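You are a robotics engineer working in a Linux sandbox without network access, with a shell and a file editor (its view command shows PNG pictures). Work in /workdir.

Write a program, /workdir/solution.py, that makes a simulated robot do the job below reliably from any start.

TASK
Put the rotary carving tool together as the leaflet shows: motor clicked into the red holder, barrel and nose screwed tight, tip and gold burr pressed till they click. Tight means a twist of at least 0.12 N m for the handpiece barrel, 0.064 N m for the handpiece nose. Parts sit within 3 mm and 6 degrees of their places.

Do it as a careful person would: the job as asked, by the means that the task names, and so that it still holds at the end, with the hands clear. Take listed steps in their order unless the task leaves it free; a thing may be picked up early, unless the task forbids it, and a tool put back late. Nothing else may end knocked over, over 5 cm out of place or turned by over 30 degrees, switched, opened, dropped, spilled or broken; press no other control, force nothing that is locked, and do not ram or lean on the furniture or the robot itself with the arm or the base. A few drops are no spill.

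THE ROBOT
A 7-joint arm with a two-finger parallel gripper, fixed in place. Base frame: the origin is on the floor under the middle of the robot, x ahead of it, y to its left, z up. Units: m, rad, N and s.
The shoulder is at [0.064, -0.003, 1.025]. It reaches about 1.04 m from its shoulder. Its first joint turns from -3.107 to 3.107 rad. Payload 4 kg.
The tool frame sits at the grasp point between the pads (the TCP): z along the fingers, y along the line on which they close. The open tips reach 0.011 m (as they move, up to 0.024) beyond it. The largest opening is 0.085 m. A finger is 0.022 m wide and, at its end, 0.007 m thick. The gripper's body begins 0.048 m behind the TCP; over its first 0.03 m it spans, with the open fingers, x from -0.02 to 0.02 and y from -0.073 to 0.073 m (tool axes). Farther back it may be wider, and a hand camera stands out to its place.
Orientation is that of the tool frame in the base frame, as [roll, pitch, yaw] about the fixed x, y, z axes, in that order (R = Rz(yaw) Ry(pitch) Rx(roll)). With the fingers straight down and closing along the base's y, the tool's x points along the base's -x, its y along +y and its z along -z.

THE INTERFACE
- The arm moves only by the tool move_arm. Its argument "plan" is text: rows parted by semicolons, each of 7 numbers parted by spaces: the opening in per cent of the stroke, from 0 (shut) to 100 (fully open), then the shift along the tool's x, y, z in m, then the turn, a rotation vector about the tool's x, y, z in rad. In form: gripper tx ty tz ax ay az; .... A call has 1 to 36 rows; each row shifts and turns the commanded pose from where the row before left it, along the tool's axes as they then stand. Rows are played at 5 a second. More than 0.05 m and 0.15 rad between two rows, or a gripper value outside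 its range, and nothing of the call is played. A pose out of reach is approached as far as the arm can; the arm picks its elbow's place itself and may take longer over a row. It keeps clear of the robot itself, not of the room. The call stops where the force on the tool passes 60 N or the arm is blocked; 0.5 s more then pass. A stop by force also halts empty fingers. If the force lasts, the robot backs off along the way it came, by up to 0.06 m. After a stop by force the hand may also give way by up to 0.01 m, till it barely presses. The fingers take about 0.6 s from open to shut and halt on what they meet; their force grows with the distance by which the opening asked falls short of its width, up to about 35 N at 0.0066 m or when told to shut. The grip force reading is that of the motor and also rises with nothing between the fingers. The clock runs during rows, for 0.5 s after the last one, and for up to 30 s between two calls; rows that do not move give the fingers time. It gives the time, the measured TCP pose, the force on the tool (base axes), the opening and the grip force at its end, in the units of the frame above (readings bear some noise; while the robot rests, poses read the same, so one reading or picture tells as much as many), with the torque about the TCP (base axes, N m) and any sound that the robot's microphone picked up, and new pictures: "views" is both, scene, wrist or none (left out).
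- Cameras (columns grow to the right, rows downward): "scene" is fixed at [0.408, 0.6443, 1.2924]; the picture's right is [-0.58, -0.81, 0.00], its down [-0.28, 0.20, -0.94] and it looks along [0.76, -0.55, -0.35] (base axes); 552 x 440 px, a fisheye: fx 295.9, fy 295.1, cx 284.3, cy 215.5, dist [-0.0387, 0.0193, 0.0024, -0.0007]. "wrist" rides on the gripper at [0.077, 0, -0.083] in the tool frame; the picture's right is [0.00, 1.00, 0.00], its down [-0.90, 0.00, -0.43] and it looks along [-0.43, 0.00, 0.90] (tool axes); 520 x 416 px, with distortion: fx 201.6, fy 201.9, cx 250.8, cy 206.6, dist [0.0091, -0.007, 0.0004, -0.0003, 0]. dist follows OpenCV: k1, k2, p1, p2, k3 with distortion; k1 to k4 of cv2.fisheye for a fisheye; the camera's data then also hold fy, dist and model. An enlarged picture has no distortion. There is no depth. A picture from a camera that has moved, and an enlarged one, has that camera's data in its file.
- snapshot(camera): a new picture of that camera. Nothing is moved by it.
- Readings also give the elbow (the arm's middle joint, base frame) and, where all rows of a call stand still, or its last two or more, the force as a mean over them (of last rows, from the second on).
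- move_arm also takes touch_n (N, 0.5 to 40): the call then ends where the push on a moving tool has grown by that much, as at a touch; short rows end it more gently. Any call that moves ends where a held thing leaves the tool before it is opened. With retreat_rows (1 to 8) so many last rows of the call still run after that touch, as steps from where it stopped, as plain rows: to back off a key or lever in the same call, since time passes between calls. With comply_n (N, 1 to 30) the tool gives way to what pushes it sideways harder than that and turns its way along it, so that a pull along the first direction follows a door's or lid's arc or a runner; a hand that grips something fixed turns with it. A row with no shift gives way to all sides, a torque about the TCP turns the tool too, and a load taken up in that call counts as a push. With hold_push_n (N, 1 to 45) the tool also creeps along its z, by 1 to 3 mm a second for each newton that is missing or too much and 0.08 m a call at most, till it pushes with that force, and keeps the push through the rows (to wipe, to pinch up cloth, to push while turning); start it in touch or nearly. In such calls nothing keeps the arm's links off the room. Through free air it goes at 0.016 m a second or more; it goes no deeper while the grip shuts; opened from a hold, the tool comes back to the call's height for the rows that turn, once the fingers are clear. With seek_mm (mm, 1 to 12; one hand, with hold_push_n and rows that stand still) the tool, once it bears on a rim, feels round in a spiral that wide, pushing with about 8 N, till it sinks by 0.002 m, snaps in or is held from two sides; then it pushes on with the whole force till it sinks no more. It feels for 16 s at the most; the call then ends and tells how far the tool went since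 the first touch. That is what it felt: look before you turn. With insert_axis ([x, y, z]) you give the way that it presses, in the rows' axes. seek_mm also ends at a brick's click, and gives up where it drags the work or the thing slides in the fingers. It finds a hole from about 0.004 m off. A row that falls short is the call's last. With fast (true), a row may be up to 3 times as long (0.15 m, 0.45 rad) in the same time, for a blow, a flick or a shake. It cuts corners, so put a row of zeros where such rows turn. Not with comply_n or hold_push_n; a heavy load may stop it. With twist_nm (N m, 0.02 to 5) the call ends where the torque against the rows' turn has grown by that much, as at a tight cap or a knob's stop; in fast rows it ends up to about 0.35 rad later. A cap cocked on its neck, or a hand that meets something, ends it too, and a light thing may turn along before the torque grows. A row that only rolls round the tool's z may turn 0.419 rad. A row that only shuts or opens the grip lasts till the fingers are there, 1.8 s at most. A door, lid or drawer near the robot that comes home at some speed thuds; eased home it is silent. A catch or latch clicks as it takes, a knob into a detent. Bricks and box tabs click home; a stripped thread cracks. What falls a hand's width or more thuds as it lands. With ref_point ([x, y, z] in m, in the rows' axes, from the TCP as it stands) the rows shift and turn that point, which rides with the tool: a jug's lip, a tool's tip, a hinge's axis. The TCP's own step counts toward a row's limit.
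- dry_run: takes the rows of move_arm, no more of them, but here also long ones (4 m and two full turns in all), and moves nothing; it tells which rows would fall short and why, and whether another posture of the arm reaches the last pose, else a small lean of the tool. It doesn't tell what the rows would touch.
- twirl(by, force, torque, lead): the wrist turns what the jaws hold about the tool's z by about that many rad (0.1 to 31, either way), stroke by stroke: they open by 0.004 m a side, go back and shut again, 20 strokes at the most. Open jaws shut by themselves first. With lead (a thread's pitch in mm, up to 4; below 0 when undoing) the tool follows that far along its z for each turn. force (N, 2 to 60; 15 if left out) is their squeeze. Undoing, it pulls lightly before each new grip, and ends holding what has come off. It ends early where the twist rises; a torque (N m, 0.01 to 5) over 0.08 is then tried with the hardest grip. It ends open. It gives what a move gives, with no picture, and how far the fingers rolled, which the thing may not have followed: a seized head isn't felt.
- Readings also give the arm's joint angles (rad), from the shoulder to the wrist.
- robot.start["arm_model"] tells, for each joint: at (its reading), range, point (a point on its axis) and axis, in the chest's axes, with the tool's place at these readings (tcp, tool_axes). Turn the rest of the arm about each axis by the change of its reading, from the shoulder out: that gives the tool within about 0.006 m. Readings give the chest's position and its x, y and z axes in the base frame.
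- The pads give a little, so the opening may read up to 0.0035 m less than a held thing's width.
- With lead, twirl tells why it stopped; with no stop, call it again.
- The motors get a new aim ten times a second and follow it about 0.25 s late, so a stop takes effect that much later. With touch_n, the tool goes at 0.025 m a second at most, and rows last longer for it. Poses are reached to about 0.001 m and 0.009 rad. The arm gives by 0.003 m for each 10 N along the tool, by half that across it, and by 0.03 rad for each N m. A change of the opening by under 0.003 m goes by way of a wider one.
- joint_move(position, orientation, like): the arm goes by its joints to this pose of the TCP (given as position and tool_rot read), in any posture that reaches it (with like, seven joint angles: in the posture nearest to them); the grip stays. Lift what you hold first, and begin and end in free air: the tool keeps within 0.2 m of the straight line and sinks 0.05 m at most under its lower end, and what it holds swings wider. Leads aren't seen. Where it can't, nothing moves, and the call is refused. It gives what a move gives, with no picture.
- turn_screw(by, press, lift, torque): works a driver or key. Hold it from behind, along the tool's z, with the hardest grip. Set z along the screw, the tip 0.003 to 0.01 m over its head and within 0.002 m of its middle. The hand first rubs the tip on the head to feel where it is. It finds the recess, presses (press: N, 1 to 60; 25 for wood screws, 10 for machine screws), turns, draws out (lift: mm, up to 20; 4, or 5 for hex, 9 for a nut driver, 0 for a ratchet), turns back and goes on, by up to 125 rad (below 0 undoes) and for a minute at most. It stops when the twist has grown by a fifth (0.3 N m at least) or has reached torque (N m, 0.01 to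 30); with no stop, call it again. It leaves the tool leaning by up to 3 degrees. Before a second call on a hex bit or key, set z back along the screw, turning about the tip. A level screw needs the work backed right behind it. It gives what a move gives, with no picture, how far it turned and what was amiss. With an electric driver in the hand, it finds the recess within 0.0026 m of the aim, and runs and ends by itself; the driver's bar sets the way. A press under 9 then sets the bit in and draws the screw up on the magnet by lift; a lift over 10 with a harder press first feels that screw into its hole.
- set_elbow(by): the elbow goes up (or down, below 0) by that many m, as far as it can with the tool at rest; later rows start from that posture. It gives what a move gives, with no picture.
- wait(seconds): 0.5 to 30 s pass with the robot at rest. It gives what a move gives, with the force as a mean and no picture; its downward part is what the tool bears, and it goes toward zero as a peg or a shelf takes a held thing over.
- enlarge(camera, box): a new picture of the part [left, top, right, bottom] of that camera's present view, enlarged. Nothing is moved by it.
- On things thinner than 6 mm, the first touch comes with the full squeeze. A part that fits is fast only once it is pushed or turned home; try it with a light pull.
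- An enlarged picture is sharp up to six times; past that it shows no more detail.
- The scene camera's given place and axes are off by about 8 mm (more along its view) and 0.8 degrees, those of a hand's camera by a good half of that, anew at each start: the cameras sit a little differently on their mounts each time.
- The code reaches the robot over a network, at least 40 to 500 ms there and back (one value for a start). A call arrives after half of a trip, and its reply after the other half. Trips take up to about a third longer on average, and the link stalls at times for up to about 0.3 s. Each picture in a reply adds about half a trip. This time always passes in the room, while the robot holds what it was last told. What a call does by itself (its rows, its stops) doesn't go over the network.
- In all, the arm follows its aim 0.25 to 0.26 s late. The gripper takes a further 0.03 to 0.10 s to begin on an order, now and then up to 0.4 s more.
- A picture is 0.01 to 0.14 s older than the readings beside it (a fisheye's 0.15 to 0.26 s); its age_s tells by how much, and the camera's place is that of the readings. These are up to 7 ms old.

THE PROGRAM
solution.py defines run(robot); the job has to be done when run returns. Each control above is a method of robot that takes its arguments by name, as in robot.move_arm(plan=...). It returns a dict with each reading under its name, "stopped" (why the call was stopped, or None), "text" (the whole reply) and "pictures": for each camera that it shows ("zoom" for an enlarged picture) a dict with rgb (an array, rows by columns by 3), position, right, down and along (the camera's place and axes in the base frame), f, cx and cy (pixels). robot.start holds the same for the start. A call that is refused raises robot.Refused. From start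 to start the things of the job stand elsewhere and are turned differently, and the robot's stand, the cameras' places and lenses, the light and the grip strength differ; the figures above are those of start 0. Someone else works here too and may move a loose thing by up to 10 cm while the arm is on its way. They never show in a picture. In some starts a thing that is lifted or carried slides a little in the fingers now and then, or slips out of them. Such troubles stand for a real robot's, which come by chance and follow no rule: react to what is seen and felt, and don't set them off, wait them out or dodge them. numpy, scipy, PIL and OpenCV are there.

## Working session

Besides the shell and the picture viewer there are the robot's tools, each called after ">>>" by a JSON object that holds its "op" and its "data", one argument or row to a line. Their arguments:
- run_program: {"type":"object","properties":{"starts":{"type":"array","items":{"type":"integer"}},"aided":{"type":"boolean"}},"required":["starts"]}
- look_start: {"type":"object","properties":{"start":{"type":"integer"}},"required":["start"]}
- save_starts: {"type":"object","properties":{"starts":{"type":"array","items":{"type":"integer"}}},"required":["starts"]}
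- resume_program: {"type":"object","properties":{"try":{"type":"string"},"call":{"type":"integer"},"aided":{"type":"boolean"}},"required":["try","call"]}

Start 0 reads:
t: 0.0
position: [0.3192, 0.3313, 1.0197]
tool_rot: [3.139, 0.0, -3.141]
ft_force: [-0.3, -0.4, 0.5]
torque: [0.02, -0.02, 0.02]
gripper_width: 0.0852
grasp_force: 0.0
joint angles: [0.894, 0.293, -0.014, 1.595, 0.003, 1.251, 2.234]
elbow: [0.1402, 0.0922, 1.4279]
chest position: [-0.0, 0.0001, 1.0247]
chest axes: [[1.0, 0.0004, 0.0], [-0.0004, 1.0, 0.0], [0.0, 0.0, 1.0]]
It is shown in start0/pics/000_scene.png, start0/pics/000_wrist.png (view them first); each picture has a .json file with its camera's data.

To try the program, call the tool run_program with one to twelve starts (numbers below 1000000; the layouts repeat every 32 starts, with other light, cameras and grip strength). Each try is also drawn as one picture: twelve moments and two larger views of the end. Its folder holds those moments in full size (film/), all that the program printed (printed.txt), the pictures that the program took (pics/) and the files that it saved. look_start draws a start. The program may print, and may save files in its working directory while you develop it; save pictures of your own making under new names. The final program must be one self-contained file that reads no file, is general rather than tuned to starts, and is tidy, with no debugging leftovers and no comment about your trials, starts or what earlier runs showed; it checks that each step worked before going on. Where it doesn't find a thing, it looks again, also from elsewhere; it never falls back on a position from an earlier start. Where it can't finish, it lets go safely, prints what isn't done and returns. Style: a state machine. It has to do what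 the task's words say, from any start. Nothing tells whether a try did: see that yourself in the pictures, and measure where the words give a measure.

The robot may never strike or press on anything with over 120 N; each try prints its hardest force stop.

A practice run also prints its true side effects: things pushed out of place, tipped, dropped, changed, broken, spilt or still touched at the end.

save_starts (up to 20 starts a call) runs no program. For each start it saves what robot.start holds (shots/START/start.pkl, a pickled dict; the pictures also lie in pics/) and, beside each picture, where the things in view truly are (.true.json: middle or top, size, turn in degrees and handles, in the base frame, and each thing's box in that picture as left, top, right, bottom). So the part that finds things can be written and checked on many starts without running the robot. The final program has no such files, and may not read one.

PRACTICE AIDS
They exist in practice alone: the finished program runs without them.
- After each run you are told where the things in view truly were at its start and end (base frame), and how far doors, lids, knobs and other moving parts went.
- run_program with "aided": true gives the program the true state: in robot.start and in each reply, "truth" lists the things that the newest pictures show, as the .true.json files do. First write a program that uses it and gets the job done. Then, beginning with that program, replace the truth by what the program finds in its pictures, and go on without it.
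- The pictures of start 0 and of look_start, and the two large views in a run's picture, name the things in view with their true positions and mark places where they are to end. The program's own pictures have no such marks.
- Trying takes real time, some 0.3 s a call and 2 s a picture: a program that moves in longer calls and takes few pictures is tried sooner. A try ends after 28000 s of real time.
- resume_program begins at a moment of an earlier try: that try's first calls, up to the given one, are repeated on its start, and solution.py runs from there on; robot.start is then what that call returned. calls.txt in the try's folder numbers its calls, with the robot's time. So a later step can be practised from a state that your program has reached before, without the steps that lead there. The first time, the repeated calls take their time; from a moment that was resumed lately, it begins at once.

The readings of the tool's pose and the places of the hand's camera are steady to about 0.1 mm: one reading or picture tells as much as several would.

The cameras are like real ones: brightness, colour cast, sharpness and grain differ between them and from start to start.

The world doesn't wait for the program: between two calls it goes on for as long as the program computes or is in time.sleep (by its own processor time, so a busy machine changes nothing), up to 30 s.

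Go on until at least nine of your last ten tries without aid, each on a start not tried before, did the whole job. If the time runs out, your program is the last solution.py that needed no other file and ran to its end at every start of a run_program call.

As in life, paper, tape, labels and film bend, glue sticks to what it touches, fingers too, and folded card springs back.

```bash
cd /workdir; ls -laR . | head -50; cat start0/pics/*.json; nproc; free -g; python3 --version
```

```text
.:
total 16
drwxr-xr-x  4 agent agent 4096 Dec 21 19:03 .
drwxr-xr-x 22 root  root  4096 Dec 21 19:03 ..
drwxr-xr-x  2 agent agent 4096 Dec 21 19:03 pics
drwxr-xr-x  3 agent agent 4096 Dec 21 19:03 start0

./pics:
total 8
drwxr-xr-x 2 agent agent 4096 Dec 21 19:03 .
drwxr-xr-x 4 agent agent 4096 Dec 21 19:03 ..

./start0:
total 12
drwxr-xr-x 3 agent agent 4096 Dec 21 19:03 .
drwxr-xr-x 4 agent agent 4096 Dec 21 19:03 ..
drwxr-xr-x 2 agent agent 4096 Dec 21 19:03 pics

./start0/pics:
total 560
drwxr-xr-x 2 agent agent   4096 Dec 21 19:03 .
drwxr-xr-x 3 agent agent   4096 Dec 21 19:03 ..
-rw-r--r-- 1 agent agent    274 Jan  1  1970 000_scene.json
-rw-r--r-- 1 agent agent 283964 Jan  1  1970 000_scene.png
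-rw-r--r-- 1 agent agent    273 Jan  1  1970 000_wrist.json
-rw-r--r-- 1 agent agent 269437 Jan  1  1970 000_wrist.png
{"position": [0.408, 0.6443, 1.2924], "right": [-0.5832, -0.8123, 0.0], "down": [-0.284, 0.2038, -0.9369], "along": [0.7611, -0.5464, -0.3495], "f": 295.9, "cx": 284.3, "cy": 215.5, "fy": 295.1, "dist": [-0.0387, 0.0193, 0.0024, -0.0007], "model": "fisheye", "age_s": 0.241}{"position": [0.241, 0.3307, 1.1028], "right": [-0.0008, 1.0, -0.0001], "down": [0.9021, 0.0007, 0.4315], "along": [0.4315, 0.0002, -0.9021], "f": 201.6, "cx": 250.8, "cy": 206.6, "fy": 201.9, "dist": [0.0091, -0.007, 0.0004, -0.0003, 0], "model": "radial", "age_s": 0.057}2
               total        used        free      shared  buff/cache   available
Mem:               3           0           3           0           0           3
Swap:              0           0           0
Python 3.13.15
```

View /workdir/start0/pics/000_scene.png

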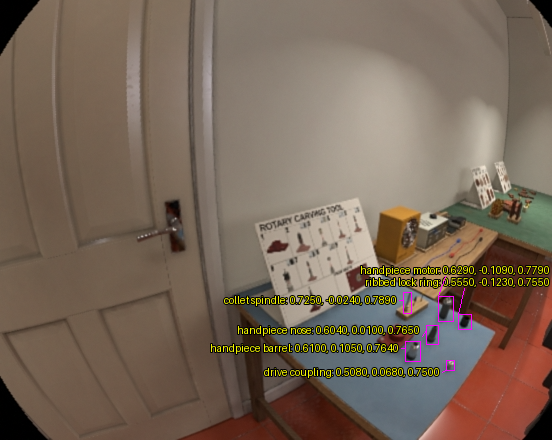

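View /workdir/start0/pics/000_wrist.png

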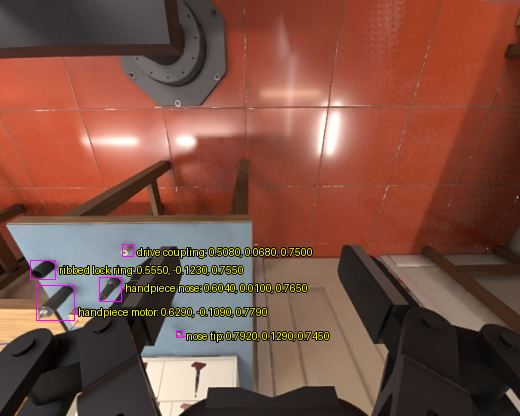

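>>> {"op": "save_starts", "data": {
  "starts": [0,1,2,3,4,5,6,7,8,9,10,11,12,13,14,15]
}}

```text
shots/0: start.pkl, pics/000_scene.true.json, pics/000_wrist.true.json
shots/1: start.pkl, pics/000_scene.true.json, pics/000_wrist.true.json
shots/2: start.pkl, pics/000_scene.true.json, pics/000_wrist.true.json
shots/3: start.pkl, pics/000_scene.true.json, pics/000_wrist.true.json
shots/4: start.pkl, pics/000_scene.true.json, pics/000_wrist.true.json
shots/5: start.pkl, pics/000_scene.true.json, pics/000_wrist.true.json
shots/6: start.pkl, pics/000_scene.true.json, pics/000_wrist.true.json
shots/7: start.pkl, pics/000_scene.true.json, pics/000_wrist.true.json
shots/8: start.pkl, pics/000_scene.true.json, pics/000_wrist.true.json
shots/9: start.pkl, pics/000_scene.true.json, pics/000_wrist.true.json
shots/10: start.pkl, pics/000_scene.true.json, pics/000_wrist.true.json
shots/11: start.pkl, pics/000_scene.true.json, pics/000_wrist.true.json
shots/12: start.pkl, pics/000_scene.true.json, pics/000_wrist.true.json
shots/13: start.pkl, pics/000_scene.true.json, pics/000_wrist.true.json
shots/14: start.pkl, pics/000_scene.true.json, pics/000_wrist.true.json
shots/15: start.pkl, pics/000_scene.true.json, pics/000_wrist.true.json
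```

>>> {"op": "look_start", "data": {
  "start": 1
}}

```text
t: 0.0
position: [0.3808, 0.2572, 1.019]
tool_rot: [-3.141, 0.0, 3.142]
ft_force: [0.1, 0.7, 0.5]
torque: [0.02, 0.0, -0.01]
gripper_width: 0.0852
grasp_force: 0.1
joint angles: [0.469, 0.29, -0.269, 1.616, 0.08, 1.246, 2.389]
elbow: [0.1696, 0.0482, 1.4292]
chest position: [-0.0, -0.0001, 1.0247]
chest axes: [[1.0, 0.0004, 0.0], [-0.0004, 1.0, 0.0], [0.0, 0.0, 1.0]]
pictures: runs/002_start1/pics/000_scene.png, runs/002_start1/pics/000_wrist.png
```

```bash
cd /workdir; ls -R shots/0 runs; cat shots/0/pics/*.true.json; python3 -c "
import pickle
d=pickle.load(open('shots/0/start.pkl','rb'))
for k,v in d.items():
    if k=='pictures':
        for c,p in v.items():
            print(c,{a:(b if a!='rgb' else b.shape) for a,b in p.items()})
    else: print(k,repr(v))
"; pip list 2>/dev/null
```

```text
runs:
002_start1

runs/002_start1:
pics

runs/002_start1/pics:
000_scene.json
000_scene.png
000_wrist.json
000_wrist.png

shots/0:
pics
start.pkl

shots/0/pics:
000_scene.json
000_scene.png
000_scene.true.json
000_wrist.json
000_wrist.png
000_wrist.true.json
{"time_s": 0.0, "things": [{"name": "drive coupling", "centre": [0.508, 0.068, 0.75], "size": [0.013, 0.013, 0.02], "yaw": 66.0, "tilt": 0, "foot_top_z": [0.74, 0.76], "box": [446, 360, 454, 370]}, {"name": "collet spindle", "centre": [0.725, -0.024, 0.789], "size": [0.013, 0.013, 0.077], "yaw": -96.0, "tilt": 0, "foot_top_z": [0.751, 0.828], "box": [403, 292, 411, 313]}, {"name": "ribbed lock ring", "centre": [0.555, -0.123, 0.755], "size": [0.027, 0.027, 0.029], "yaw": -167.0, "tilt": 0, "foot_top_z": [0.74, 0.769], "box": [458, 314, 471, 329]}, {"name": "handpiece motor", "centre": [0.629, -0.109, 0.779], "size": [0.028, 0.028, 0.079], "yaw": -70.0, "tilt":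 0, "foot_top_z": [0.74, 0.819], "box": [438, 296, 453, 321]}, {"name": "handpiece barrel", "centre": [0.61, 0.105, 0.764], "size": [0.028, 0.028, 0.048], "yaw": 12.0, "tilt": 0, "foot_top_z": [0.74, 0.788], "box": [405, 341, 420, 361]}, {"name": "handpiece nose", "centre": [0.604, 0.01, 0.765], "size": [0.026, 0.026, 0.05], "yaw": -7.0, "tilt": 0, "foot_top_z": [0.74, 0.79], "box": [426, 325, 438, 344]}, {"name": "nose tip", "centre": [0.792, 0.129, 0.745], "size": [0.015, 0.015, 0.01], "yaw": -67.0, "tilt": 0, "foot_top_z": [0.74, 0.75]}]}{"time_s": 0.0, "things": [{"name": "drive coupling", "centre": [0.508, 0.068, 0.75], "size": [0.013, 0.013, 0.02], "yaw": 66.0, "tilt": 0, "foot_top_z": [0.74, 0.76], "box": [122, 244, 133, 256]}, {"name": "collet spindle", "centre": [0.725, -0.024, 0.789], "size": [0.013, 0.013, 0.077], "yaw": -96.0, "tilt": 0, "foot_top_z": [0.751, 0.828]}, {"name": "ribbed lock ring", "centre": [0.555, -0.123, 0.755], "size": [0.027, 0.027, 0.029], "yaw": -167.0, "tilt": 0, "foot_top_z": [0.74, 0.769], "box": [30, 260, 55, 279]}, {"name": "handpiece motor", "centre": [0.629, -0.109, 0.779], "size": [0.028, 0.028, 0.079], "yaw": -70.0, "tilt": 0, "foot_top_z": [0.74, 0.819], "box": [36, 285, 74, 320]}, {"name": "handpiece barrel", "centre": [0.61, 0.105, 0.764], "size": [0.028, 0.028, 0.048], "yaw": 12.0, "tilt": 0, "foot_top_z": [0.74, 0.788]}, {"name": "handpiece nose", "centre": [0.604, 0.01, 0.765], "size": [0.026, 0.026, 0.05], "yaw": -7.0, "tilt": 0, "foot_top_z": [0.74, 0.79], "box": [99, 277, 121, 301]}, {"name": "nose tip", "centre": [0.792, 0.129, 0.745], "size": [0.015, 0.015, 0.01], "yaw": -67.0, "tilt": 0, "foot_top_z": [0.74, 0.75], "box": [176, 330, 182, 337]}]}stopped None
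text 't: 0.0\nposition: [0.3192, 0.3313, 1.0197]\ntool_rot: [3.139, 0.0, -3.141]\nft_force: [-0.3, -0.4, 0.5]\ntorque: [0.02, -0.02, 0.02]\ngripper_width: 0.0852\ngrasp_force: 0.0\njoint angles: [0.894, 0.293, -0.014, 1.595, 0.003, 1.251, 2.234]\nelbow: [0.1402, 0.0922, 1.4279]\nchest position: [-0.0, 0.0001, 1.0247]\nchest axes: [[1.0, 0.0004, 0.0], [-0.0004, 1.0, 0.0], [0.0, 0.0, 1.0]]'
t 0.0
position [0.3192, 0.3313, 1.0197]
tool_rot [3.139, 0.0, -3.141]
ft_force [-0.3, -0.4, 0.5]
torque [0.02, -0.02, 0.02]
gripper_width 0.0852
grasp_force 0.0
joint angles [0.894, 0.293, -0.014, 1.595, 0.003, 1.251, 2.234]
elbow [0.1402, 0.0922, 1.4279]
chest position [-0.0, 0.0001, 1.0247]
chest axes [[1.0, 0.0004, 0.0], [-0.0004, 1.0, 0.0], [0.0, 0.0, 1.0]]
scene {'position': array([0.408 , 0.6443, 1.2924]), 'right': array([-0.5832, -0.8123,  0.    ]), 'down': array([-0.284 ,  0.2038, -0.9369]), 'along': array([ 0.7611, -0.5464, -0.3495]), 'f': 295.9, 'cx': 284.3, 'cy': 215.5, 'fy': 295.1, 'dist': array([-0.0387,  0.0193,  0.0024, -0.0007]), 'model': 'fisheye', 'age_s': 0.241, 'rgb': (440, 552, 3)}
wrist {'position': array([0.241 , 0.3307, 1.1028]), 'right': array([-8.e-04,  1.e+00, -1.e-04]), 'down': array([9.021e-01, 7.000e-04, 4.315e-01]), 'along': array([ 4.315e-01,  2.000e-04, -9.021e-01]), 'f': 201.6, 'cx': 250.8, 'cy': 206.6, 'fy': 201.9, 'dist': array([ 0.0091, -0.007 ,  0.0004, -0.0003,  0.    ]), 'model': 'radial', 'age_s': 0.057, 'rgb': (416, 520, 3)}
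arm_model {'at': [0.89274, 0.29339, -0.01414, 1.59558, 0.00401, 1.25123, 2.23437], 'range': [[-3.05433, 3.05433], [-2.19911, 2.19911], [-3.05433, 3.05433], [0.03491, 2.53073], [-3.05433, 3.05433], [-2.04204, 2.04204], [-3.05433, 3.05433]], 'point': [[0.06, 0.0, -0.1284], [0.0642, -0.0034, 0.0], [0.1073, 0.04, 0.2014], [0.1404, 0.0913, 0.4028], [0.2573, 0.2513, 0.3376], [0.3191, 0.3307, 0.3045], [0.3191, 0.331, 0.1371]], 'axis': [[0.0, 0.0, 1.0], [-0.7788, 0.6273, 0.0], [-0.1814, -0.2252, -0.9573], [-0.7872, 0.6167, 0.0041], [-0.5847, -0.7485, 0.3128], [-0.788, 0.6157, 0.0002], [-0.0007, -0.0012, 1.0]], 'slides': [False, False, False, False, False, False, False], 'tcp': [0.3192, 0.3311, -0.005], 'tool_axes': [[-1.0, -0.0004, -0.0007], [-0.0004, 1.0, 0.0012], [0.0007, 0.0012, -1.0]]}
```

View /workdir/runs/002_start1/pics/000_scene.png

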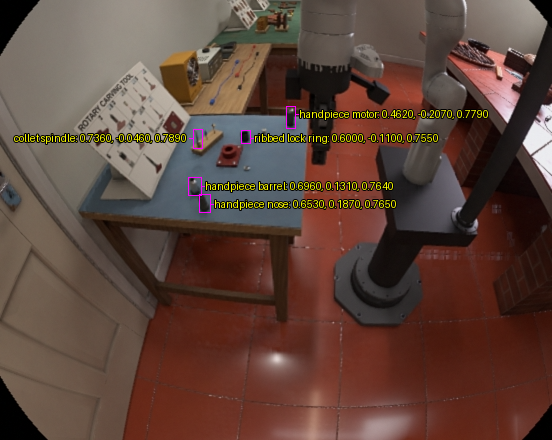

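>>> {"op": "save_starts", "data": {
  "starts": [16,17,18,19,20,21,22,23,24,25,26,27,28,29,30,31]
}}

```text
shots/16: start.pkl, pics/000_scene.true.json, pics/000_wrist.true.json
shots/17: start.pkl, pics/000_scene.true.json, pics/000_wrist.true.json
shots/18: start.pkl, pics/000_scene.true.json, pics/000_wrist.true.json
shots/19: start.pkl, pics/000_scene.true.json, pics/000_wrist.true.json
shots/20: start.pkl, pics/000_scene.true.json, pics/000_wrist.true.json
shots/21: start.pkl, pics/000_scene.true.json, pics/000_wrist.true.json
shots/22: start.pkl, pics/000_scene.true.json, pics/000_wrist.true.json
shots/23: start.pkl, pics/000_scene.true.json, pics/000_wrist.true.json
shots/24: start.pkl, pics/000_scene.true.json, pics/000_wrist.true.json
shots/25: start.pkl, pics/000_scene.true.json, pics/000_wrist.true.json
shots/26: start.pkl, pics/000_scene.true.json, pics/000_wrist.true.json
shots/27: start.pkl, pics/000_scene.true.json, pics/000_wrist.true.json
shots/28: start.pkl, pics/000_scene.true.json, pics/000_wrist.true.json
shots/29: start.pkl, pics/000_scene.true.json, pics/000_wrist.true.json
shots/30: start.pkl, pics/000_scene.true.json, pics/000_wrist.true.json
shots/31: start.pkl, pics/000_scene.true.json, pics/000_wrist.true.json
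```

```bash
cd /workdir; python3 -c "
import pickle,json,numpy as np
for s in range(32):
    d=pickle.load(open(f'shots/{s}/start.pkl','rb'))
    print(s,d['position'],d['tool_rot'],d['chest position'],d['pictures']['scene']['position'],d['pictures']['scene']['rgb'].shape,d['pictures']['wrist']['rgb'].shape,d['pictures']['wrist']['f'], d['pictures']['wrist']['position']-d['position'])
    t=json.load(open(f'shots/{s}/pics/000_scene.true.json'))
    for th in t['things']: print('     ',th['name'],th['centre'],th['size'],th['yaw'],th['tilt'])
" | head -300; python3 -c "import cv2,scipy,numpy,PIL;print(cv2.__version__,scipy.__version__,numpy.__version__)"; python3 -c "import torch"; python3 -c "import matplotlib"; python3 -c "import sklearn"; which gcc g++ cc
```

```text
0 [0.3192, 0.3313, 1.0197] [3.139, 0.0, -3.141] [-0.0, 0.0001, 1.0247] [0.408  0.6443 1.2924] (440, 552, 3) (416, 520, 3) 201.6 [-0.0782 -0.0006  0.0831]
      drive coupling [0.508, 0.068, 0.75] [0.013, 0.013, 0.02] 66.0 0
      collet spindle [0.725, -0.024, 0.789] [0.013, 0.013, 0.077] -96.0 0
      ribbed lock ring [0.555, -0.123, 0.755] [0.027, 0.027, 0.029] -167.0 0
      handpiece motor [0.629, -0.109, 0.779] [0.028, 0.028, 0.079] -70.0 0
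      handpiece barrel [0.61, 0.105, 0.764] [0.028, 0.028, 0.048] 12.0 0
      handpiece nose [0.604, 0.01, 0.765] [0.026, 0.026, 0.05] -7.0 0
      nose tip [0.792, 0.129, 0.745] [0.015, 0.015, 0.01] -67.0 0
1 [0.3808, 0.2572, 1.019] [-3.141, 0.0, 3.142] [-0.0, -0.0001, 1.0247] [0.4008 0.6415 1.2856] (440, 552, 3) (416, 520, 3) 201.6 [-0.0761  0.0009  0.0832]
      drive coupling [0.543, -0.144, 0.75] [0.013, 0.013, 0.02] 156.0 0
      collet spindle [0.736, -0.046, 0.789] [0.013, 0.013, 0.077] -113.0 0
      ribbed lock ring [0.6, -0.11, 0.755] [0.027, 0.027, 0.029] -43.0 0
      handpiece motor [0.462, -0.207, 0.779] [0.028, 0.028, 0.079] -156.0 0
      handpiece barrel [0.696, 0.131, 0.764] [0.028, 0.028, 0.048] 115.0 0
      handpiece nose [0.653, 0.187, 0.765] [0.026, 0.026, 0.05] -5.0 0
      nose tip [0.568, 0.034, 0.745] [0.015, 0.015, 0.01] 0.0 0
      gold ball burr [0.704, -0.12, 0.77] [0.01, 0.01, 0.052] -113.0 0
2 [0.4497, -0.0954, 1.0358] [3.142, 0.0, 3.142] [0.0001, 0.0001, 1.0249] [0.0487 0.4909 1.291 ] (440, 552, 3) (416, 520, 3) 201.6 [-0.0778 -0.0003  0.0829]
      drive coupling [0.603, 0.026, 0.75] [0.013, 0.013, 0.02] 62.0 0
      collet spindle [0.724, -0.132, 0.789] [0.013, 0.013, 0.077] -66.0 0
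      ribbed lock ring [0.666, 0.015, 0.755] [0.027, 0.027, 0.029] 79.0 0
      handpiece motor [0.516, -0.175, 0.779] [0.028, 0.028, 0.079] 11.0 0
      handpiece barrel [0.672, 0.104, 0.764] [0.028, 0.028, 0.048] -62.0 0
      handpiece nose [0.549, -0.013, 0.765] [0.026, 0.026, 0.05] 8.0 0
      nose tip [0.44, -0.041, 0.745] [0.015, 0.015, 0.01] 163.0 0
      gold ball burr [0.757, -0.206, 0.77] [0.01, 0.01, 0.052] -66.0 0
      blue taper burr [0.741, -0.169, 0.771] [0.008, 0.008, 0.054] -66.0 0
      burr block [0.741, -0.169, 0.75] [0.116, 0.044, 0.02] -66.0 0
3 [0.3516, 0.2963, 1.0532] [-3.141, 0.0, 3.141] [-0.0001, 0.0001, 1.0248] [0.4066 0.6421 1.2977] (440, 552, 3) (416, 520, 3) 201.6 [-0.0758 -0.0009  0.0829]
      drive coupling [0.445, -0.002, 0.75] [0.013, 0.013, 0.02] -25.0 0
      collet spindle [0.679, -0.068, 0.789] [0.013, 0.013, 0.077] -84.0 0
      ribbed lock ring [0.691, -0.006, 0.755] [0.027, 0.027, 0.029] 124.0 0
      handpiece motor [0.458, 0.21, 0.779] [0.028, 0.028, 0.079] 153.0 0
      handpiece barrel [0.63, 0.187, 0.764] [0.028, 0.028, 0.048] 167.0 0
      handpiece nose [0.491, -0.016, 0.765] [0.026, 0.026, 0.05] -53.0 0
      nose tip [0.453, -0.132, 0.745] [0.015, 0.015, 0.01] 30.0 0
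      gold ball burr [0.686, -0.148, 0.77] [0.01, 0.01, 0.052] -84.0 0
4 [0.3667, -0.2771, 1.0081] [3.141, 0.0, -3.14] [-0.0001, -0.0001, 1.0249] [0.048  0.6465 1.4464] (440, 552, 3) (416, 520, 3) 201.6 [-0.0775  0.0009  0.083 ]
      drive coupling [0.514, 0.125, 0.75] [0.013, 0.013, 0.02] 133.0 0
      collet spindle [0.584, -0.027, 0.789] [0.013, 0.013, 0.077] -118.0 0
      ribbed lock ring [0.409, -0.088, 0.755] [0.027, 0.027, 0.029] -44.0 0
      handpiece motor [0.57, 0.173, 0.779] [0.028, 0.028, 0.079] -111.0 0
      handpiece barrel [0.521, 0.04, 0.764] [0.028, 0.028, 0.048] 177.0 0
      handpiece nose [0.687, 0.141, 0.765] [0.026, 0.026, 0.05] 4.0 0
      nose tip [0.39, 0.06, 0.745] [0.015, 0.015, 0.01] 109.0 0
      burr block [0.565, -0.063, 0.75] [0.116, 0.044, 0.02] -118.0 0
      black plug [0.65, -0.39, 0.747] [0.015, 0.015, 0.05] -90.0 90
5 [0.3228, 0.2876, 1.0727] [-3.141, 0.0, -3.141] [0.0001, 0.0002, 1.0248] [ 0.0485 -0.4932  1.4482] (440, 552, 3) (416, 520, 3) 201.6 [-0.0767 -0.0012  0.083 ]
      drive coupling [0.561, -0.023, 0.75] [0.013, 0.013, 0.02] -9.0 0
      collet spindle [0.688, -0.115, 0.789] [0.013, 0.013, 0.077] -110.0 0
      ribbed lock ring [0.524, 0.018, 0.755] [0.027, 0.027, 0.029] 157.0 0
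      handpiece motor [0.499, 0.066, 0.779] [0.028, 0.028, 0.079] 93.0 0
      handpiece barrel [0.612, 0.06, 0.764] [0.028, 0.028, 0.048] -91.0 0
      handpiece nose [0.485, 0.128, 0.765] [0.026, 0.026, 0.05] -124.0 0
      nose tip [0.767, 0.045, 0.745] [0.015, 0.015, 0.01] 54.0 0
      gold ball burr [0.66, -0.19, 0.77] [0.01, 0.01, 0.052] -110.0 0
6 [0.4236, -0.3401, 0.9894] [-3.142, 0.0, -3.14] [0.0001, -0.0001, 1.0249] [0.4066 0.492  1.2959] (440, 552, 3) (416, 520, 3) 201.6 [-7.75e-02 -1.00e-04  8.31e-02]
      drive coupling [0.56, 0.02, 0.75] [0.013, 0.013, 0.02] 99.0 0
      collet spindle [0.693, -0.062, 0.789] [0.013, 0.013, 0.077] -119.0 0
      ribbed lock ring [0.507, 0.073, 0.755] [0.027, 0.027, 0.029] 85.0 0
      handpiece motor [0.469, 0.19, 0.779] [0.028, 0.028, 0.079] 156.0 0
      handpiece barrel [0.561, -0.03, 0.764] [0.028, 0.028, 0.048] 56.0 0
      handpiece nose [0.56, 0.101, 0.765] [0.026, 0.026, 0.05] -64.0 0
      nose tip [0.629, 0.132, 0.745] [0.015, 0.015, 0.01] -45.0 0
      black plug [0.7, -0.44, 0.747] [0.015, 0.015, 0.05] -90.0 90
      burr block [0.673, -0.097, 0.75] [0.116, 0.044, 0.02] -119.0 0
      blue plug [0.786, -0.31, 0.747] [0.015, 0.015, 0.05] -90.0 90
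7 [0.5337, 0.0628, 1.0034] [-3.142, 0.002, 3.142] [0.0, 0.0002, 1.0247] [ 0.0583 -0.6438  1.2972] (440, 552, 3) (416, 520, 3) 201.6 [-0.0778 -0.0004  0.0828]
      drive coupling [0.601, 0.001, 0.75] [0.013, 0.013, 0.02] 12.0 0
      collet spindle [0.787, -0.017, 0.789] [0.013, 0.013, 0.077] -90.0 0
      ribbed lock ring [0.586, 0.075, 0.755] [0.027, 0.027, 0.029] -82.0 0
      handpiece motor [0.77, 0.17, 0.779] [0.028, 0.028, 0.079] 130.0 0
      handpiece barrel [0.559, 0.284, 0.764] [0.028, 0.028, 0.048] 136.0 0
      handpiece nose [0.709, 0.18, 0.765] [0.026, 0.026, 0.05] -50.0 0
      nose tip [0.639, 0.098, 0.745] [0.015, 0.015, 0.01] -68.0 0
      gold ball burr [0.787, -0.097, 0.77] [0.01, 0.01, 0.052] -90.0 0
      blue taper burr [0.787, -0.057, 0.771] [0.008, 0.008, 0.054] -90.0 0
      burr block [0.787, -0.057, 0.75] [0.116, 0.044, 0.02] -90.0 0
8 [0.3709, 0.2599, 1.0332] [-3.141, 0.0, -3.141] [-0.0002, 0.0001, 1.0248] [0.4091 0.4953 1.294 ] (440, 552, 3) (416, 520, 3) 201.6 [-0.0763 -0.001   0.0828]
      drive coupling [0.504, -0.02, 0.75] [0.013, 0.013, 0.02] -163.0 0
      collet spindle [0.73, -0.131, 0.789] [0.013, 0.013, 0.077] -111.0 0
      ribbed lock ring [0.574, -0.158, 0.755] [0.027, 0.027, 0.029] -25.0 0
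      handpiece motor [0.662, 0.101, 0.779] [0.028, 0.028, 0.079] 103.0 0
      handpiece barrel [0.754, -0.003, 0.764] [0.028, 0.028, 0.048] 178.0 0
      handpiece nose [0.546, -0.007, 0.765] [0.026, 0.026, 0.05] -31.0 0
      nose tip [0.584, 0.101, 0.745] [0.015, 0.015, 0.01] -41.0 0
      gold ball burr [0.702, -0.206, 0.77] [0.01, 0.01, 0.052] -111.0 0
9 [0.4853, 0.0014, 1.0069] [3.142, 0.0, 3.142] [0.0, 0.0, 1.0248] [ 0.0579 -0.4991  1.2891] (440, 552, 3) (416, 520, 3) 201.6 [-0.0777 -0.0002  0.0829]
      drive coupling [0.635, -0.236, 0.75] [0.013, 0.013, 0.02] 108.0 0
      collet spindle [0.637, -0.1, 0.789] [0.013, 0.013, 0.077] -80.0 0
      ribbed lock ring [0.441, -0.24, 0.755] [0.027, 0.027, 0.029] 63.0 0
      handpiece motor [0.67, 0.137, 0.779] [0.028, 0.028, 0.079] 26.0 0
      handpiece barrel [0.492, -0.052, 0.764] [0.028, 0.028, 0.048] 89.0 0
      handpiece nose [0.49, 0.149, 0.765] [0.026, 0.026, 0.05] 103.0 0
      nose tip [0.698, 0.081, 0.745] [0.015, 0.015, 0.01] 177.0 0
      burr block [0.644, -0.139, 0.75] [0.116, 0.044, 0.02] -80.0 0
      carving tool leaflet [0.891, -0.034, 0.873] [0.42, 0.193, 0.265] -94.0 0
10 [0.3451, 0.3037, 1.0753] [-3.142, 0.0, 3.142] [-0.0002, 0.0, 1.0248] [ 0.0604 -0.5     1.2972] (440, 552, 3) (416, 520, 3) 201.6 [-0.0769  0.0012  0.0831]
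      drive coupling [0.662, -0.154, 0.75] [0.013, 0.013, 0.02] -84.0 0
      collet spindle [0.791, -0.122, 0.789] [0.013, 0.013, 0.077] -90.0 0
      ribbed lock ring [0.526, -0.162, 0.755] [0.027, 0.027, 0.029] 105.0 0
      handpiece motor [0.59, -0.099, 0.779] [0.028, 0.028, 0.079] -27.0 0
      handpiece barrel [0.58, 0.11, 0.764] [0.028, 0.028, 0.048] -28.0 0
      handpiece nose [0.513, 0.093, 0.765] [0.026, 0.026, 0.05] -169.0 0
      nose tip [0.701, 0.067, 0.745] [0.015, 0.015, 0.01] -55.0 0
      gold ball burr [0.791, -0.202, 0.77] [0.01, 0.01, 0.052] -90.0 0
11 [0.496, -0.222, 0.9946] [-3.141, 0.0, -3.141] [0.0, -0.0, 1.0251] [ 0.4089 -0.6446  1.4551] (440, 552, 3) (416, 520, 3) 201.6 [-0.0755  0.0002  0.0831]
      drive coupling [0.587, 0.039, 0.75] [0.013, 0.013, 0.02] -41.0 0
      collet spindle [0.762, 0.043, 0.789] [0.013, 0.013, 0.077] -86.0 0
      ribbed lock ring [0.53, -0.061, 0.755] [0.027, 0.027, 0.029] -63.0 0
      handpiece motor [0.61, 0.101, 0.779] [0.028, 0.028, 0.079] 53.0 0
      handpiece barrel [0.517, 0.194, 0.764] [0.028, 0.028, 0.048] 172.0 0
      handpiece nose [0.581, 0.193, 0.765] [0.026, 0.026, 0.05] -69.0 0
      nose tip [0.636, 0.019, 0.745] [0.015, 0.015, 0.01] 111.0 0
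      black plug [0.75, -0.44, 0.747] [0.015, 0.015, 0.05] -90.0 90
      burr block [0.764, 0.003, 0.75] [0.116, 0.044, 0.02] -86.0 0
      blue plug [0.836, -0.31, 0.747] [0.015, 0.015, 0.05] -90.0 90
12 [0.4754, -0.2637, 1.0173] [-3.141, 0.002, -3.141] [-0.0002, -0.0, 1.0247] [0.0515 0.4952 1.4464] (440, 552, 3) (416, 520, 3) 201.6 [-0.0779 -0.0008  0.0829]
      collet spindle [0.616, -0.105, 0.789] [0.013, 0.013, 0.077] -57.0 0
      ribbed lock ring [0.438, 0.001, 0.755] [0.027, 0.027, 0.029] 36.0 0
      handpiece motor [0.523, 0.059, 0.779] [0.028, 0.028, 0.079] -68.0 0
      handpiece barrel [0.422, 0.15, 0.764] [0.028, 0.028, 0.048] -1.0 0
      handpiece nose [0.593, 0.083, 0.765] [0.026, 0.026, 0.05] 62.0 0
      nose tip [0.439, -0.136, 0.745] [0.015, 0.015, 0.01] -91.0 0
      gold ball burr [0.66, -0.173, 0.77] [0.01, 0.01, 0.052] -57.0 0
      blue taper burr [0.638, -0.139, 0.771] [0.008, 0.008, 0.054] -57.0 0
      burr block [0.638, -0.139, 0.75] [0.116, 0.044, 0.02] -57.0 0
      blue plug [0.736, -0.36, 0.747] [0.015, 0.015, 0.05] -90.0 90
      black plug [0.65, -0.49, 0.747] [0.015, 0.015, 0.05] -90.0 90
13 [0.4394, 0.1982, 0.9939] [3.142, 0.002, -3.14] [-0.0001, -0.0, 1.0248] [ 0.0506 -0.6412  1.2903] (440, 552, 3) (416, 520, 3) 201.6 [-0.0761  0.0001  0.0829]
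      drive coupling [0.628, 0.146, 0.75] [0.013, 0.013, 0.02] -129.0 0
      collet spindle [0.677, -0.104, 0.789] [0.013, 0.013, 0.077] -69.0 0
      ribbed lock ring [0.473, -0.013, 0.755] [0.027, 0.027, 0.029] -1.0 0
      handpiece motor [0.549, -0.222, 0.779] [0.028, 0.028, 0.079] -149.0 0
      handpiece barrel [0.717, -0.01, 0.764] [0.028, 0.028, 0.048] -21.0 0
      handpiece nose [0.553, 0.179, 0.765] [0.026, 0.026, 0.05] -105.0 0
      nose tip [0.486, -0.09, 0.745] [0.015, 0.015, 0.01] 25.0 0
      gold ball burr [0.706, -0.178, 0.77] [0.01, 0.01, 0.052] -69.0 0
14 [0.4671, 0.0498, 1.0126] [3.142, 0.0, -3.142] [0.0001, -0.0002, 1.0248] [ 0.2182 -0.4914  1.4503] (440, 552, 3) (416, 520, 3) 201.6 [-0.0778 -0.0009  0.0827]
      drive coupling [0.672, -0.17, 0.75] [0.013, 0.013, 0.02] -166.0 0
      collet spindle [0.814, -0.079, 0.789] [0.013, 0.013, 0.077] -117.0 0
      ribbed lock ring [0.784, 0.02, 0.755] [0.027, 0.027, 0.029] 140.0 0
      handpiece motor [0.854, 0.004, 0.779] [0.028, 0.028, 0.079] -159.0 0
      handpiece barrel [0.51, 0.015, 0.764] [0.028, 0.028, 0.048] -123.0 0
      handpiece nose [0.625, -0.135, 0.765] [0.026, 0.026, 0.05] 27.0 0
      nose tip [0.764, 0.104, 0.745] [0.015, 0.015, 0.01] -112.0 0
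      gold ball burr [0.778, -0.15, 0.77] [0.01, 0.01, 0.052] -117.0 0
      blue taper burr [0.796, -0.115, 0.771] [0.008, 0.008, 0.054] -117.0 0
15 [0.3765, 0.2013, 1.0733] [3.14, 0.0, 3.142] [0.0001, 0.0001, 1.0248] [0.4083 0.6466 1.2907] (440, 552, 3) (416, 520, 3) 201.6 [-0.0778 -0.0001  0.0829]
      drive coupling [0.73, 0.027, 0.75] [0.013, 0.013, 0.02] -56.0 0
      collet spindle [0.672, -0.051, 0.789] [0.013, 0.013, 0.077] -94.0 0
      ribbed lock ring [0.666, 0.021, 0.755] [0.027, 0.027, 0.029] 141.0 0
      handpiece motor [0.581, 0.016, 0.779] [0.028, 0.028, 0.079] -75.0 0
      handpiece barrel [0.746, 0.111, 0.764] [0.028, 0.028, 0.048] -18.0 0
      handpiece nose [0.52, -0.05, 0.765] [0.026, 0.026, 0.05] -77.0 0
      nose tip [0.455, 0.023, 0.745] [0.015, 0.015, 0.01] -121.0 0
      gold ball burr [0.666, -0.131, 0.77] [0.01, 0.01, 0.052] -94.0 0
16 [0.4801, 0.2544, 1.0258] [3.141, 0.0, -3.141] [-0.0001, -0.0, 1.0248] [0.0569 0.6509 1.2881] (440, 552, 3) (416, 520, 3) 201.6 [-0.0764  0.0005  0.0828]
      drive coupling [0.669, 0.036, 0.75] [0.013, 0.013, 0.02] -76.0 0
      collet spindle [0.595, 0.008, 0.789] [0.013, 0.013, 0.077] -93.0 0
      ribbed lock ring [0.795, 0.134, 0.755] [0.027, 0.027, 0.029] 5.0 0
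      handpiece motor [0.535, 0.109, 0.779] [0.028, 0.028, 0.079] 9.0 0
      handpiece barrel [0.568, 0.216, 0.764] [0.028, 0.028, 0.048] -94.0 0
      handpiece nose [0.726, 0.148, 0.765] [0.026, 0.026, 0.05] -105.0 0
      gold ball burr [0.59, -0.072, 0.77] [0.01, 0.01, 0.052] -93.0 0
      blue taper burr [0.592, -0.032, 0.771] [0.008, 0.008, 0.054] -93.0 0
      burr block [0.592, -0.032, 0.75] [0.116, 0.044, 0.02] -93.0 0
17 [0.3839, 0.2654, 1.0954] [-3.141, 0.0, 3.141] [0.0, 0.0001, 1.0248] [ 0.2199 -0.4928  1.2884] (440, 552, 3) (416, 520, 3) 201.6 [-0.0761  0.0012  0.0831]
      drive coupling [0.461, 0.222, 0.75] [0.013, 0.013, 0.02] -140.0 0
      collet spindle [0.759, 0.133, 0.789] [0.013, 0.013, 0.077] -35.0 0
      ribbed lock ring [0.7, 0.083, 0.755] [0.027, 0.027, 0.029] 85.0 0
      handpiece motor [0.51, 0.203, 0.779] [0.028, 0.028, 0.079] -4.0 0
      handpiece barrel [0.587, 0.059, 0.764] [0.028, 0.028, 0.048] -65.0 0
      handpiece nose [0.692, -0.019, 0.765] [0.026, 0.026, 0.05] -36.0 0
      nose tip [0.64, 0.338, 0.745] [0.015, 0.015, 0.01] -134.0 0
18 [0.4348, 0.177, 1.0813] [3.141, 0.0, -3.141] [0.0, -0.0, 1.0247] [0.4058 0.4912 1.2958] (440, 552, 3) (416, 520, 3) 201.6 [-0.0757 -0.0004  0.083 ]
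      drive coupling [0.498, -0.049, 0.75] [0.013, 0.013, 0.02] 4.0 0
      collet spindle [0.683, -0.044, 0.789] [0.013, 0.013, 0.077] -125.0 0
      ribbed lock ring [0.44, 0.144, 0.755] [0.027, 0.027, 0.029] -93.0 0
      handpiece motor [0.497, 0.029, 0.779] [0.028, 0.028, 0.079] 72.0 0
      handpiece barrel [0.404, 0.195, 0.764] [0.028, 0.028, 0.048] 164.0 0
      handpiece nose [0.508, -0.098, 0.765] [0.026, 0.026, 0.05] 6.0 0
      nose tip [0.71, 0.128, 0.745] [0.015, 0.015, 0.01] 58.0 0
      gold ball burr [0.637, -0.109, 0.77] [0.01, 0.01, 0.052] -125.0 0
19 [0.3509, 0.297, 1.0352] [-3.141, 0.0, 3.142] [0.0001, 0.0001, 1.025] [0.408  0.6471 1.4499] (440, 552, 3) (416, 520, 3) 201.6 [-0.0759 -0.0006  0.0831]
      drive coupling [0.56, 0.167, 0.75] [0.013, 0.013, 0.02] 32.0 0
      collet spindle [0.855, -0.009, 0.789] [0.013, 0.013, 0.077] -91.0 0
      ribbed lock ring [0.547, 0.082, 0.755] [0.027, 0.027, 0.029] 151.0 0
      handpiece motor [0.597, -0.073, 0.779] [0.028, 0.028, 0.079] -145.0 0
      handpiece barrel [0.773, -0.027, 0.764] [0.028, 0.028, 0.048] 28.0 0
      handpiece nose [0.57, -0.13, 0.765] [0.026, 0.026, 0.05] 69.0 0
      nose tip [0.521, 0.139, 0.745] [0.015, 0.015, 0.01] -33.0 0
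20 [0.4302, -0.1167, 1.0685] [-3.141, 0.0, -3.141] [0.0, 0.0002, 1.0249] [ 0.0471 -0.6416  1.4504] (440, 552, 3) (416, 520, 3) 201.6 [-0.076  -0.0009  0.0828]
      drive coupling [0.477, 0.126, 0.75] [0.013, 0.013, 0.02] -127.0 0
      collet spindle [0.679, 0.055, 0.789] [0.013, 0.013, 0.077] -95.0 0
      ribbed lock ring [0.434, 0.118, 0.755] [0.027, 0.027, 0.029] 130.0 0
      handpiece motor [0.479, 0.202, 0.779] [0.028, 0.028, 0.079] 127.0 0
      handpiece barrel [0.591, 0.279, 0.764] [0.028, 0.028, 0.048] 147.0 0
      handpiece nose [0.422, 0.224, 0.765] [0.026, 0.026, 0.05] 52.0 0
      nose tip [0.479, 0.287, 0.745] [0.015, 0.015, 0.01] 136.0 0
      gold ball burr [0.673, -0.024, 0.77] [0.01, 0.01, 0.052] -95.0 0
      blue taper burr [0.676, 0.016, 0.771] [0.008, 0.008, 0.054] -95.0 0
      burr block [0.676, 0.016, 0.75] [0.116, 0.044, 0.02] -95.0 0
      black plug [0.65, -0.34, 0.747] [0.015, 0.015, 0.05] -90.0 90
21 [0.5422, -0.0497, 0.9884] [-3.142, 0.0, 3.141] [0.0001, 0.0001, 1.0249] [ 0.4012 -0.641   1.3012] (440, 552, 3) (416, 520, 3) 201.6 [-7.76e-02 -1.00e-04  8.25e-02]
      drive coupling [0.593, 0.235, 0.75] [0.013, 0.013, 0.02] 104.0 0
      collet spindle [0.632, -0.02, 0.789] [0.013, 0.013, 0.077] -66.0 0
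      ribbed lock ring [0.617, 0.173, 0.755] [0.027, 0.027, 0.029] 6.0 0
      handpiece motor [0.788, 0.161, 0.779] [0.028, 0.028, 0.079] -169.0 0
      handpiece barrel [0.67, 0.172, 0.764] [0.028, 0.028, 0.048] 110.0 0
      handpiece nose [0.823, -0.009, 0.765] [0.026, 0.026, 0.05] 107.0 0
      nose tip [0.747, 0.054, 0.745] [0.015, 0.015, 0.01] 145.0 0
      gold ball burr [0.664, -0.093, 0.77] [0.01, 0.01, 0.052] -66.0 0
      blue taper burr [0.648, -0.057, 0.771] [0.008, 0.008, 0.054] -66.0 0
      burr block [0.648, -0.057, 0.75] [0.116, 0.044, 0.02] -66.0 0
22 [0.4509, 0.0901, 1.0933] [-3.142, 0.0, 3.141] [-0.0001, -0.0, 1.0248] [ 0.2298 -0.4999  1.2923] (440, 552, 3) (416, 520, 3) 201.6 [-0.0776  0.0007  0.0829]
      drive coupling [0.623, 0.038, 0.75] [0.013, 0.013, 0.02] 106.0 0
      collet spindle [0.809, -0.029, 0.789] [0.013, 0.013, 0.077] -106.0 0
      ribbed lock ring [0.622, -0.192, 0.755] [0.027, 0.027, 0.029] 124.0 0
      handpiece motor [0.769, 0.05, 0.779] [0.028, 0.028, 0.079] 7.0 0
      handpiece barrel [0.498, -0.085, 0.764] [0.028, 0.028, 0.048] -97.0 0
      handpiece nose [0.628, -0.122, 0.765] [0.026, 0.026, 0.05] 59.0 0
      nose tip [0.554, 0.174, 0.745] [0.015, 0.015, 0.01] 89.0 0
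23 [0.2644, 0.3712, 1.082] [-3.142, 0.0, -3.142] [-0.0001, 0.0001, 1.0246] [0.2253 0.491  1.2966] (440, 552, 3) (416, 520, 3) 201.6 [-0.0777 -0.0008  0.0831]
      drive coupling [0.496, 0.094, 0.75] [0.013, 0.013, 0.02] 51.0 0
      collet spindle [0.698, 0.136, 0.789] [0.013, 0.013, 0.077] -113.0 0
      ribbed lock ring [0.501, 0.3, 0.755] [0.027, 0.027, 0.029] -10.0 0
      handpiece motor [0.452, 0.181, 0.779] [0.028, 0.028, 0.079] 114.0 0
      handpiece barrel [0.4, 0.249, 0.764] [0.028, 0.028, 0.048] -136.0 0
      handpiece nose [0.489, 0.006, 0.765] [0.026, 0.026, 0.05] 51.0 0
      nose tip [0.687, 0.264, 0.745] [0.015, 0.015, 0.01] -59.0 0
24 [0.4508, 0.0904, 1.0966] [3.142, 0.0, -3.142] [0.0002, 0.0001, 1.0248] [ 0.3984 -0.4897  1.2953] (440, 552, 3) (416, 520, 3) 201.6 [-0.0774  0.0001  0.083 ]
      drive coupling [0.556, -0.279, 0.75] [0.013, 0.013, 0.02] -136.0 0
      collet spindle [0.66, -0.161, 0.789] [0.013, 0.013, 0.077] -103.0 0
      ribbed lock ring [0.754, -0.053, 0.755] [0.027, 0.027, 0.029] 158.0 0
      handpiece motor [0.531, -0.062, 0.779] [0.028, 0.028, 0.079] -37.0 0
      handpiece barrel [0.647, 0.084, 0.764] [0.028, 0.028, 0.048] -36.0 0
      handpiece nose [0.607, 0.009, 0.765] [0.026, 0.026, 0.05] 127.0 0
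      nose tip [0.543, 0.02, 0.745] [0.015, 0.015, 0.01] 77.0 0
      gold ball burr [0.642, -0.239, 0.77] [0.01, 0.01, 0.052] -103.0 0
25 [0.344, 0.305, 1.096] [3.142, 0.0, -3.141] [0.0001, -0.0001, 1.0248] [0.4064 0.4917 1.4549] (440, 552, 3) (416, 520, 3) 201.6 [-0.0779 -0.0005  0.0829]
      drive coupling [0.612, 0.039, 0.75] [0.013, 0.013, 0.02] -108.0 0
      collet spindle [0.8, -0.031, 0.789] [0.013, 0.013, 0.077] -86.0 0
      ribbed lock ring [0.593, 0.092, 0.755] [0.027, 0.027, 0.029] 132.0 0
      handpiece motor [0.835, 0.136, 0.779] [0.028, 0.028, 0.079] -72.0 0
      handpiece barrel [0.634, 0.161, 0.764] [0.028, 0.028, 0.048] -107.0 0
      handpiece nose [0.741, 0.099, 0.765] [0.026, 0.026, 0.05] 80.0 0
      nose tip [0.513, -0.007, 0.745] [0.015, 0.015, 0.01] -73.0 0
26 [0.4917, 0.013, 0.9884] [3.141, 0.0, 3.142] [0.0, -0.0002, 1.0247] [0.3999 0.4896 1.297 ] (440, 552, 3) (416, 520, 3) 201.6 [-0.0783 -0.0005  0.0832]
      drive coupling [0.559, 0.092, 0.75] [0.013, 0.013, 0.02] 48.0 0
      collet spindle [0.718, -0.141, 0.789] [0.013, 0.013, 0.077] -75.0 0
      ribbed lock ring [0.584, -0.188, 0.755] [0.027, 0.027, 0.029] -164.0 0
      handpiece motor [0.836, 0.058, 0.779] [0.028, 0.028, 0.079] -14.0 0
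      handpiece barrel [0.711, 0.172, 0.764] [0.028, 0.028, 0.048] -153.0 0
      handpiece nose [0.538, -0.127, 0.765] [0.026, 0.026, 0.05] 138.0 0
      nose tip [0.658, -0.116, 0.745] [0.015, 0.015, 0.01] 146.0 0
      burr block [0.728, -0.18, 0.75] [0.116, 0.044, 0.02] -75.0 0
27 [0.4136, -0.1109, 1.081] [-3.142, 0.0, 3.141] [-0.0001, -0.0001, 1.0247] [ 0.229  -0.4978  1.4513] (440, 552, 3) (416, 520, 3) 201.6 [-0.0762 -0.0011  0.0831]
      drive coupling [0.566, -0.011, 0.75] [0.013, 0.013, 0.02] 165.0 0
      collet spindle [0.755, -0.13, 0.789] [0.013, 0.013, 0.077] -79.0 0
      ribbed lock ring [0.826, 0.006, 0.755] [0.027, 0.027, 0.029] -149.0 0
      handpiece motor [0.752, 0.041, 0.779] [0.028, 0.028, 0.079] 101.0 0
      handpiece barrel [0.635, 0.049, 0.764] [0.028, 0.028, 0.048] -176.0 0
      handpiece nose [0.775, 0.095, 0.765] [0.026, 0.026, 0.05] -125.0 0
      nose tip [0.48, -0.052, 0.745] [0.015, 0.015, 0.01] -63.0 0
28 [0.4388, 0.1582, 1.005] [-3.141, 0.0, -3.142] [-0.0001, 0.0, 1.0248] [ 0.2147 -0.641   1.4564] (440, 552, 3) (416, 520, 3) 201.6 [-0.0768 -0.001   0.0832]
      drive coupling [0.771, -0.021, 0.75] [0.013, 0.013, 0.02] 138.0 0
      ribbed lock ring [0.711, 0.044, 0.755] [0.027, 0.027, 0.029] 160.0 0
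      handpiece motor [0.578, -0.065, 0.779] [0.028, 0.028, 0.079] -43.0 0
      handpiece barrel [0.569, -0.128, 0.764] [0.028, 0.028, 0.048] -107.0 0
      handpiece nose [0.787, -0.069, 0.765] [0.026, 0.026, 0.05] -118.0 0
      nose tip [0.609, 0.174, 0.745] [0.015, 0.015, 0.01] -177.0 0
      burr block [0.71, -0.086, 0.75] [0.116, 0.044, 0.02] -97.0 0
29 [0.4708, 0.2719, 1.0445] [3.142, 0.0, 3.141] [0.0001, -0.0, 1.0248] [ 0.4052 -0.4909  1.2966] (440, 552, 3) (416, 520, 3) 201.6 [-0.0762 -0.0008  0.0828]
      drive coupling [0.678, 0.087, 0.75] [0.013, 0.013, 0.02] -36.0 0
      collet spindle [0.613, -0.145, 0.789] [0.013, 0.013, 0.077] -54.0 0
      ribbed lock ring [0.461, -0.167, 0.755] [0.027, 0.027, 0.029] -141.0 0
      handpiece motor [0.73, 0.137, 0.779] [0.028, 0.028, 0.079] -74.0 0
      handpiece barrel [0.48, 0.077, 0.764] [0.028, 0.028, 0.048] 48.0 0
      handpiece nose [0.739, -0.026, 0.765] [0.026, 0.026, 0.05] -170.0 0
      nose tip [0.55, -0.122, 0.745] [0.015, 0.015, 0.01] -32.0 0
      gold ball burr [0.66, -0.209, 0.77] [0.01, 0.01, 0.052] -54.0 0
30 [0.3711, -0.2713, 1.029] [-3.141, 0.0, 3.141] [0.0001, -0.0001, 1.0246] [0.2165 0.6419 1.4504] (440, 552, 3) (416, 520, 3) 201.6 [-0.0773  0.0008  0.0829]
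      drive coupling [0.543, 0.03, 0.75] [0.013, 0.013, 0.02] 126.0 0
      collet spindle [0.777, -0.005, 0.789] [0.013, 0.013, 0.077] -124.0 0
      ribbed lock ring [0.635, -0.081, 0.755] [0.027, 0.027, 0.029] 102.0 0
      handpiece motor [0.791, 0.098, 0.779] [0.028, 0.028, 0.079] -161.0 0
      handpiece barrel [0.532, -0.015, 0.764] [0.028, 0.028, 0.048] 120.0 0
      handpiece nose [0.714, 0.178, 0.765] [0.026, 0.026, 0.05] 32.0 0
      nose tip [0.684, 0.096, 0.745] [0.015, 0.015, 0.01] -9.0 0
      gold ball burr [0.732, -0.072, 0.77] [0.01, 0.01, 0.052] -124.0 0
31 [0.5131, -0.0942, 1.0002] [-3.141, 0.0, -3.142] [0.0001, 0.0002, 1.0249] [0.4085 0.4938 1.2956] (440, 552, 3) (416, 520, 3) 201.6 [-0.0766 -0.001   0.0832]
      drive coupling [0.738, 0.159, 0.75] [0.013, 0.013, 0.02] 64.0 0
      collet spindle [0.802, 0.014, 0.789] [0.013, 0.013, 0.077] -95.0 0
      ribbed lock ring [0.61, 0.096, 0.755] [0.027, 0.027, 0.029] 77.0 0
      handpiece motor [0.568, 0.298, 0.779] [0.028, 0.028, 0.079] -142.0 0
      handpiece barrel [0.685, 0.207, 0.764] [0.028, 0.028, 0.048] -167.0 0
      handpiece nose [0.747, 0.241, 0.765] [0.026, 0.026, 0.05] -73.0 0
      nose tip [0.752, 0.12, 0.745] [0.015, 0.015, 0.01] 121.0 0
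      gold ball burr [0.795, -0.065, 0.77] [0.01, 0.01, 0.052] -95.0 0
4.12.0 1.16.1 2.3.5Traceback (most recent call last):
  File "<string>", line 1, in <module>
    import torch
ModuleNotFoundError: No module named 'torch'
Traceback (most recent call last):
  File "<string>", line 1, in <module>
    import matplotlib
ModuleNotFoundError: No module named 'matplotlib'
Traceback (most recent call last):
  File "<string>", line 1, in <module>
    import sklearn
ModuleNotFoundError: No module named 'sklearn'
which: no gcc in (/usr/local/sbin:/usr/local/bin:/usr/sbin:/usr/bin:/sbin:/bin)
which: no g++ in (/usr/local/sbin:/usr/local/bin:/usr/sbin:/usr/bin:/sbin:/bin)
which: no cc in (/usr/local/sbin:/usr/local/bin:/usr/sbin:/usr/bin:/sbin:/bin)
```

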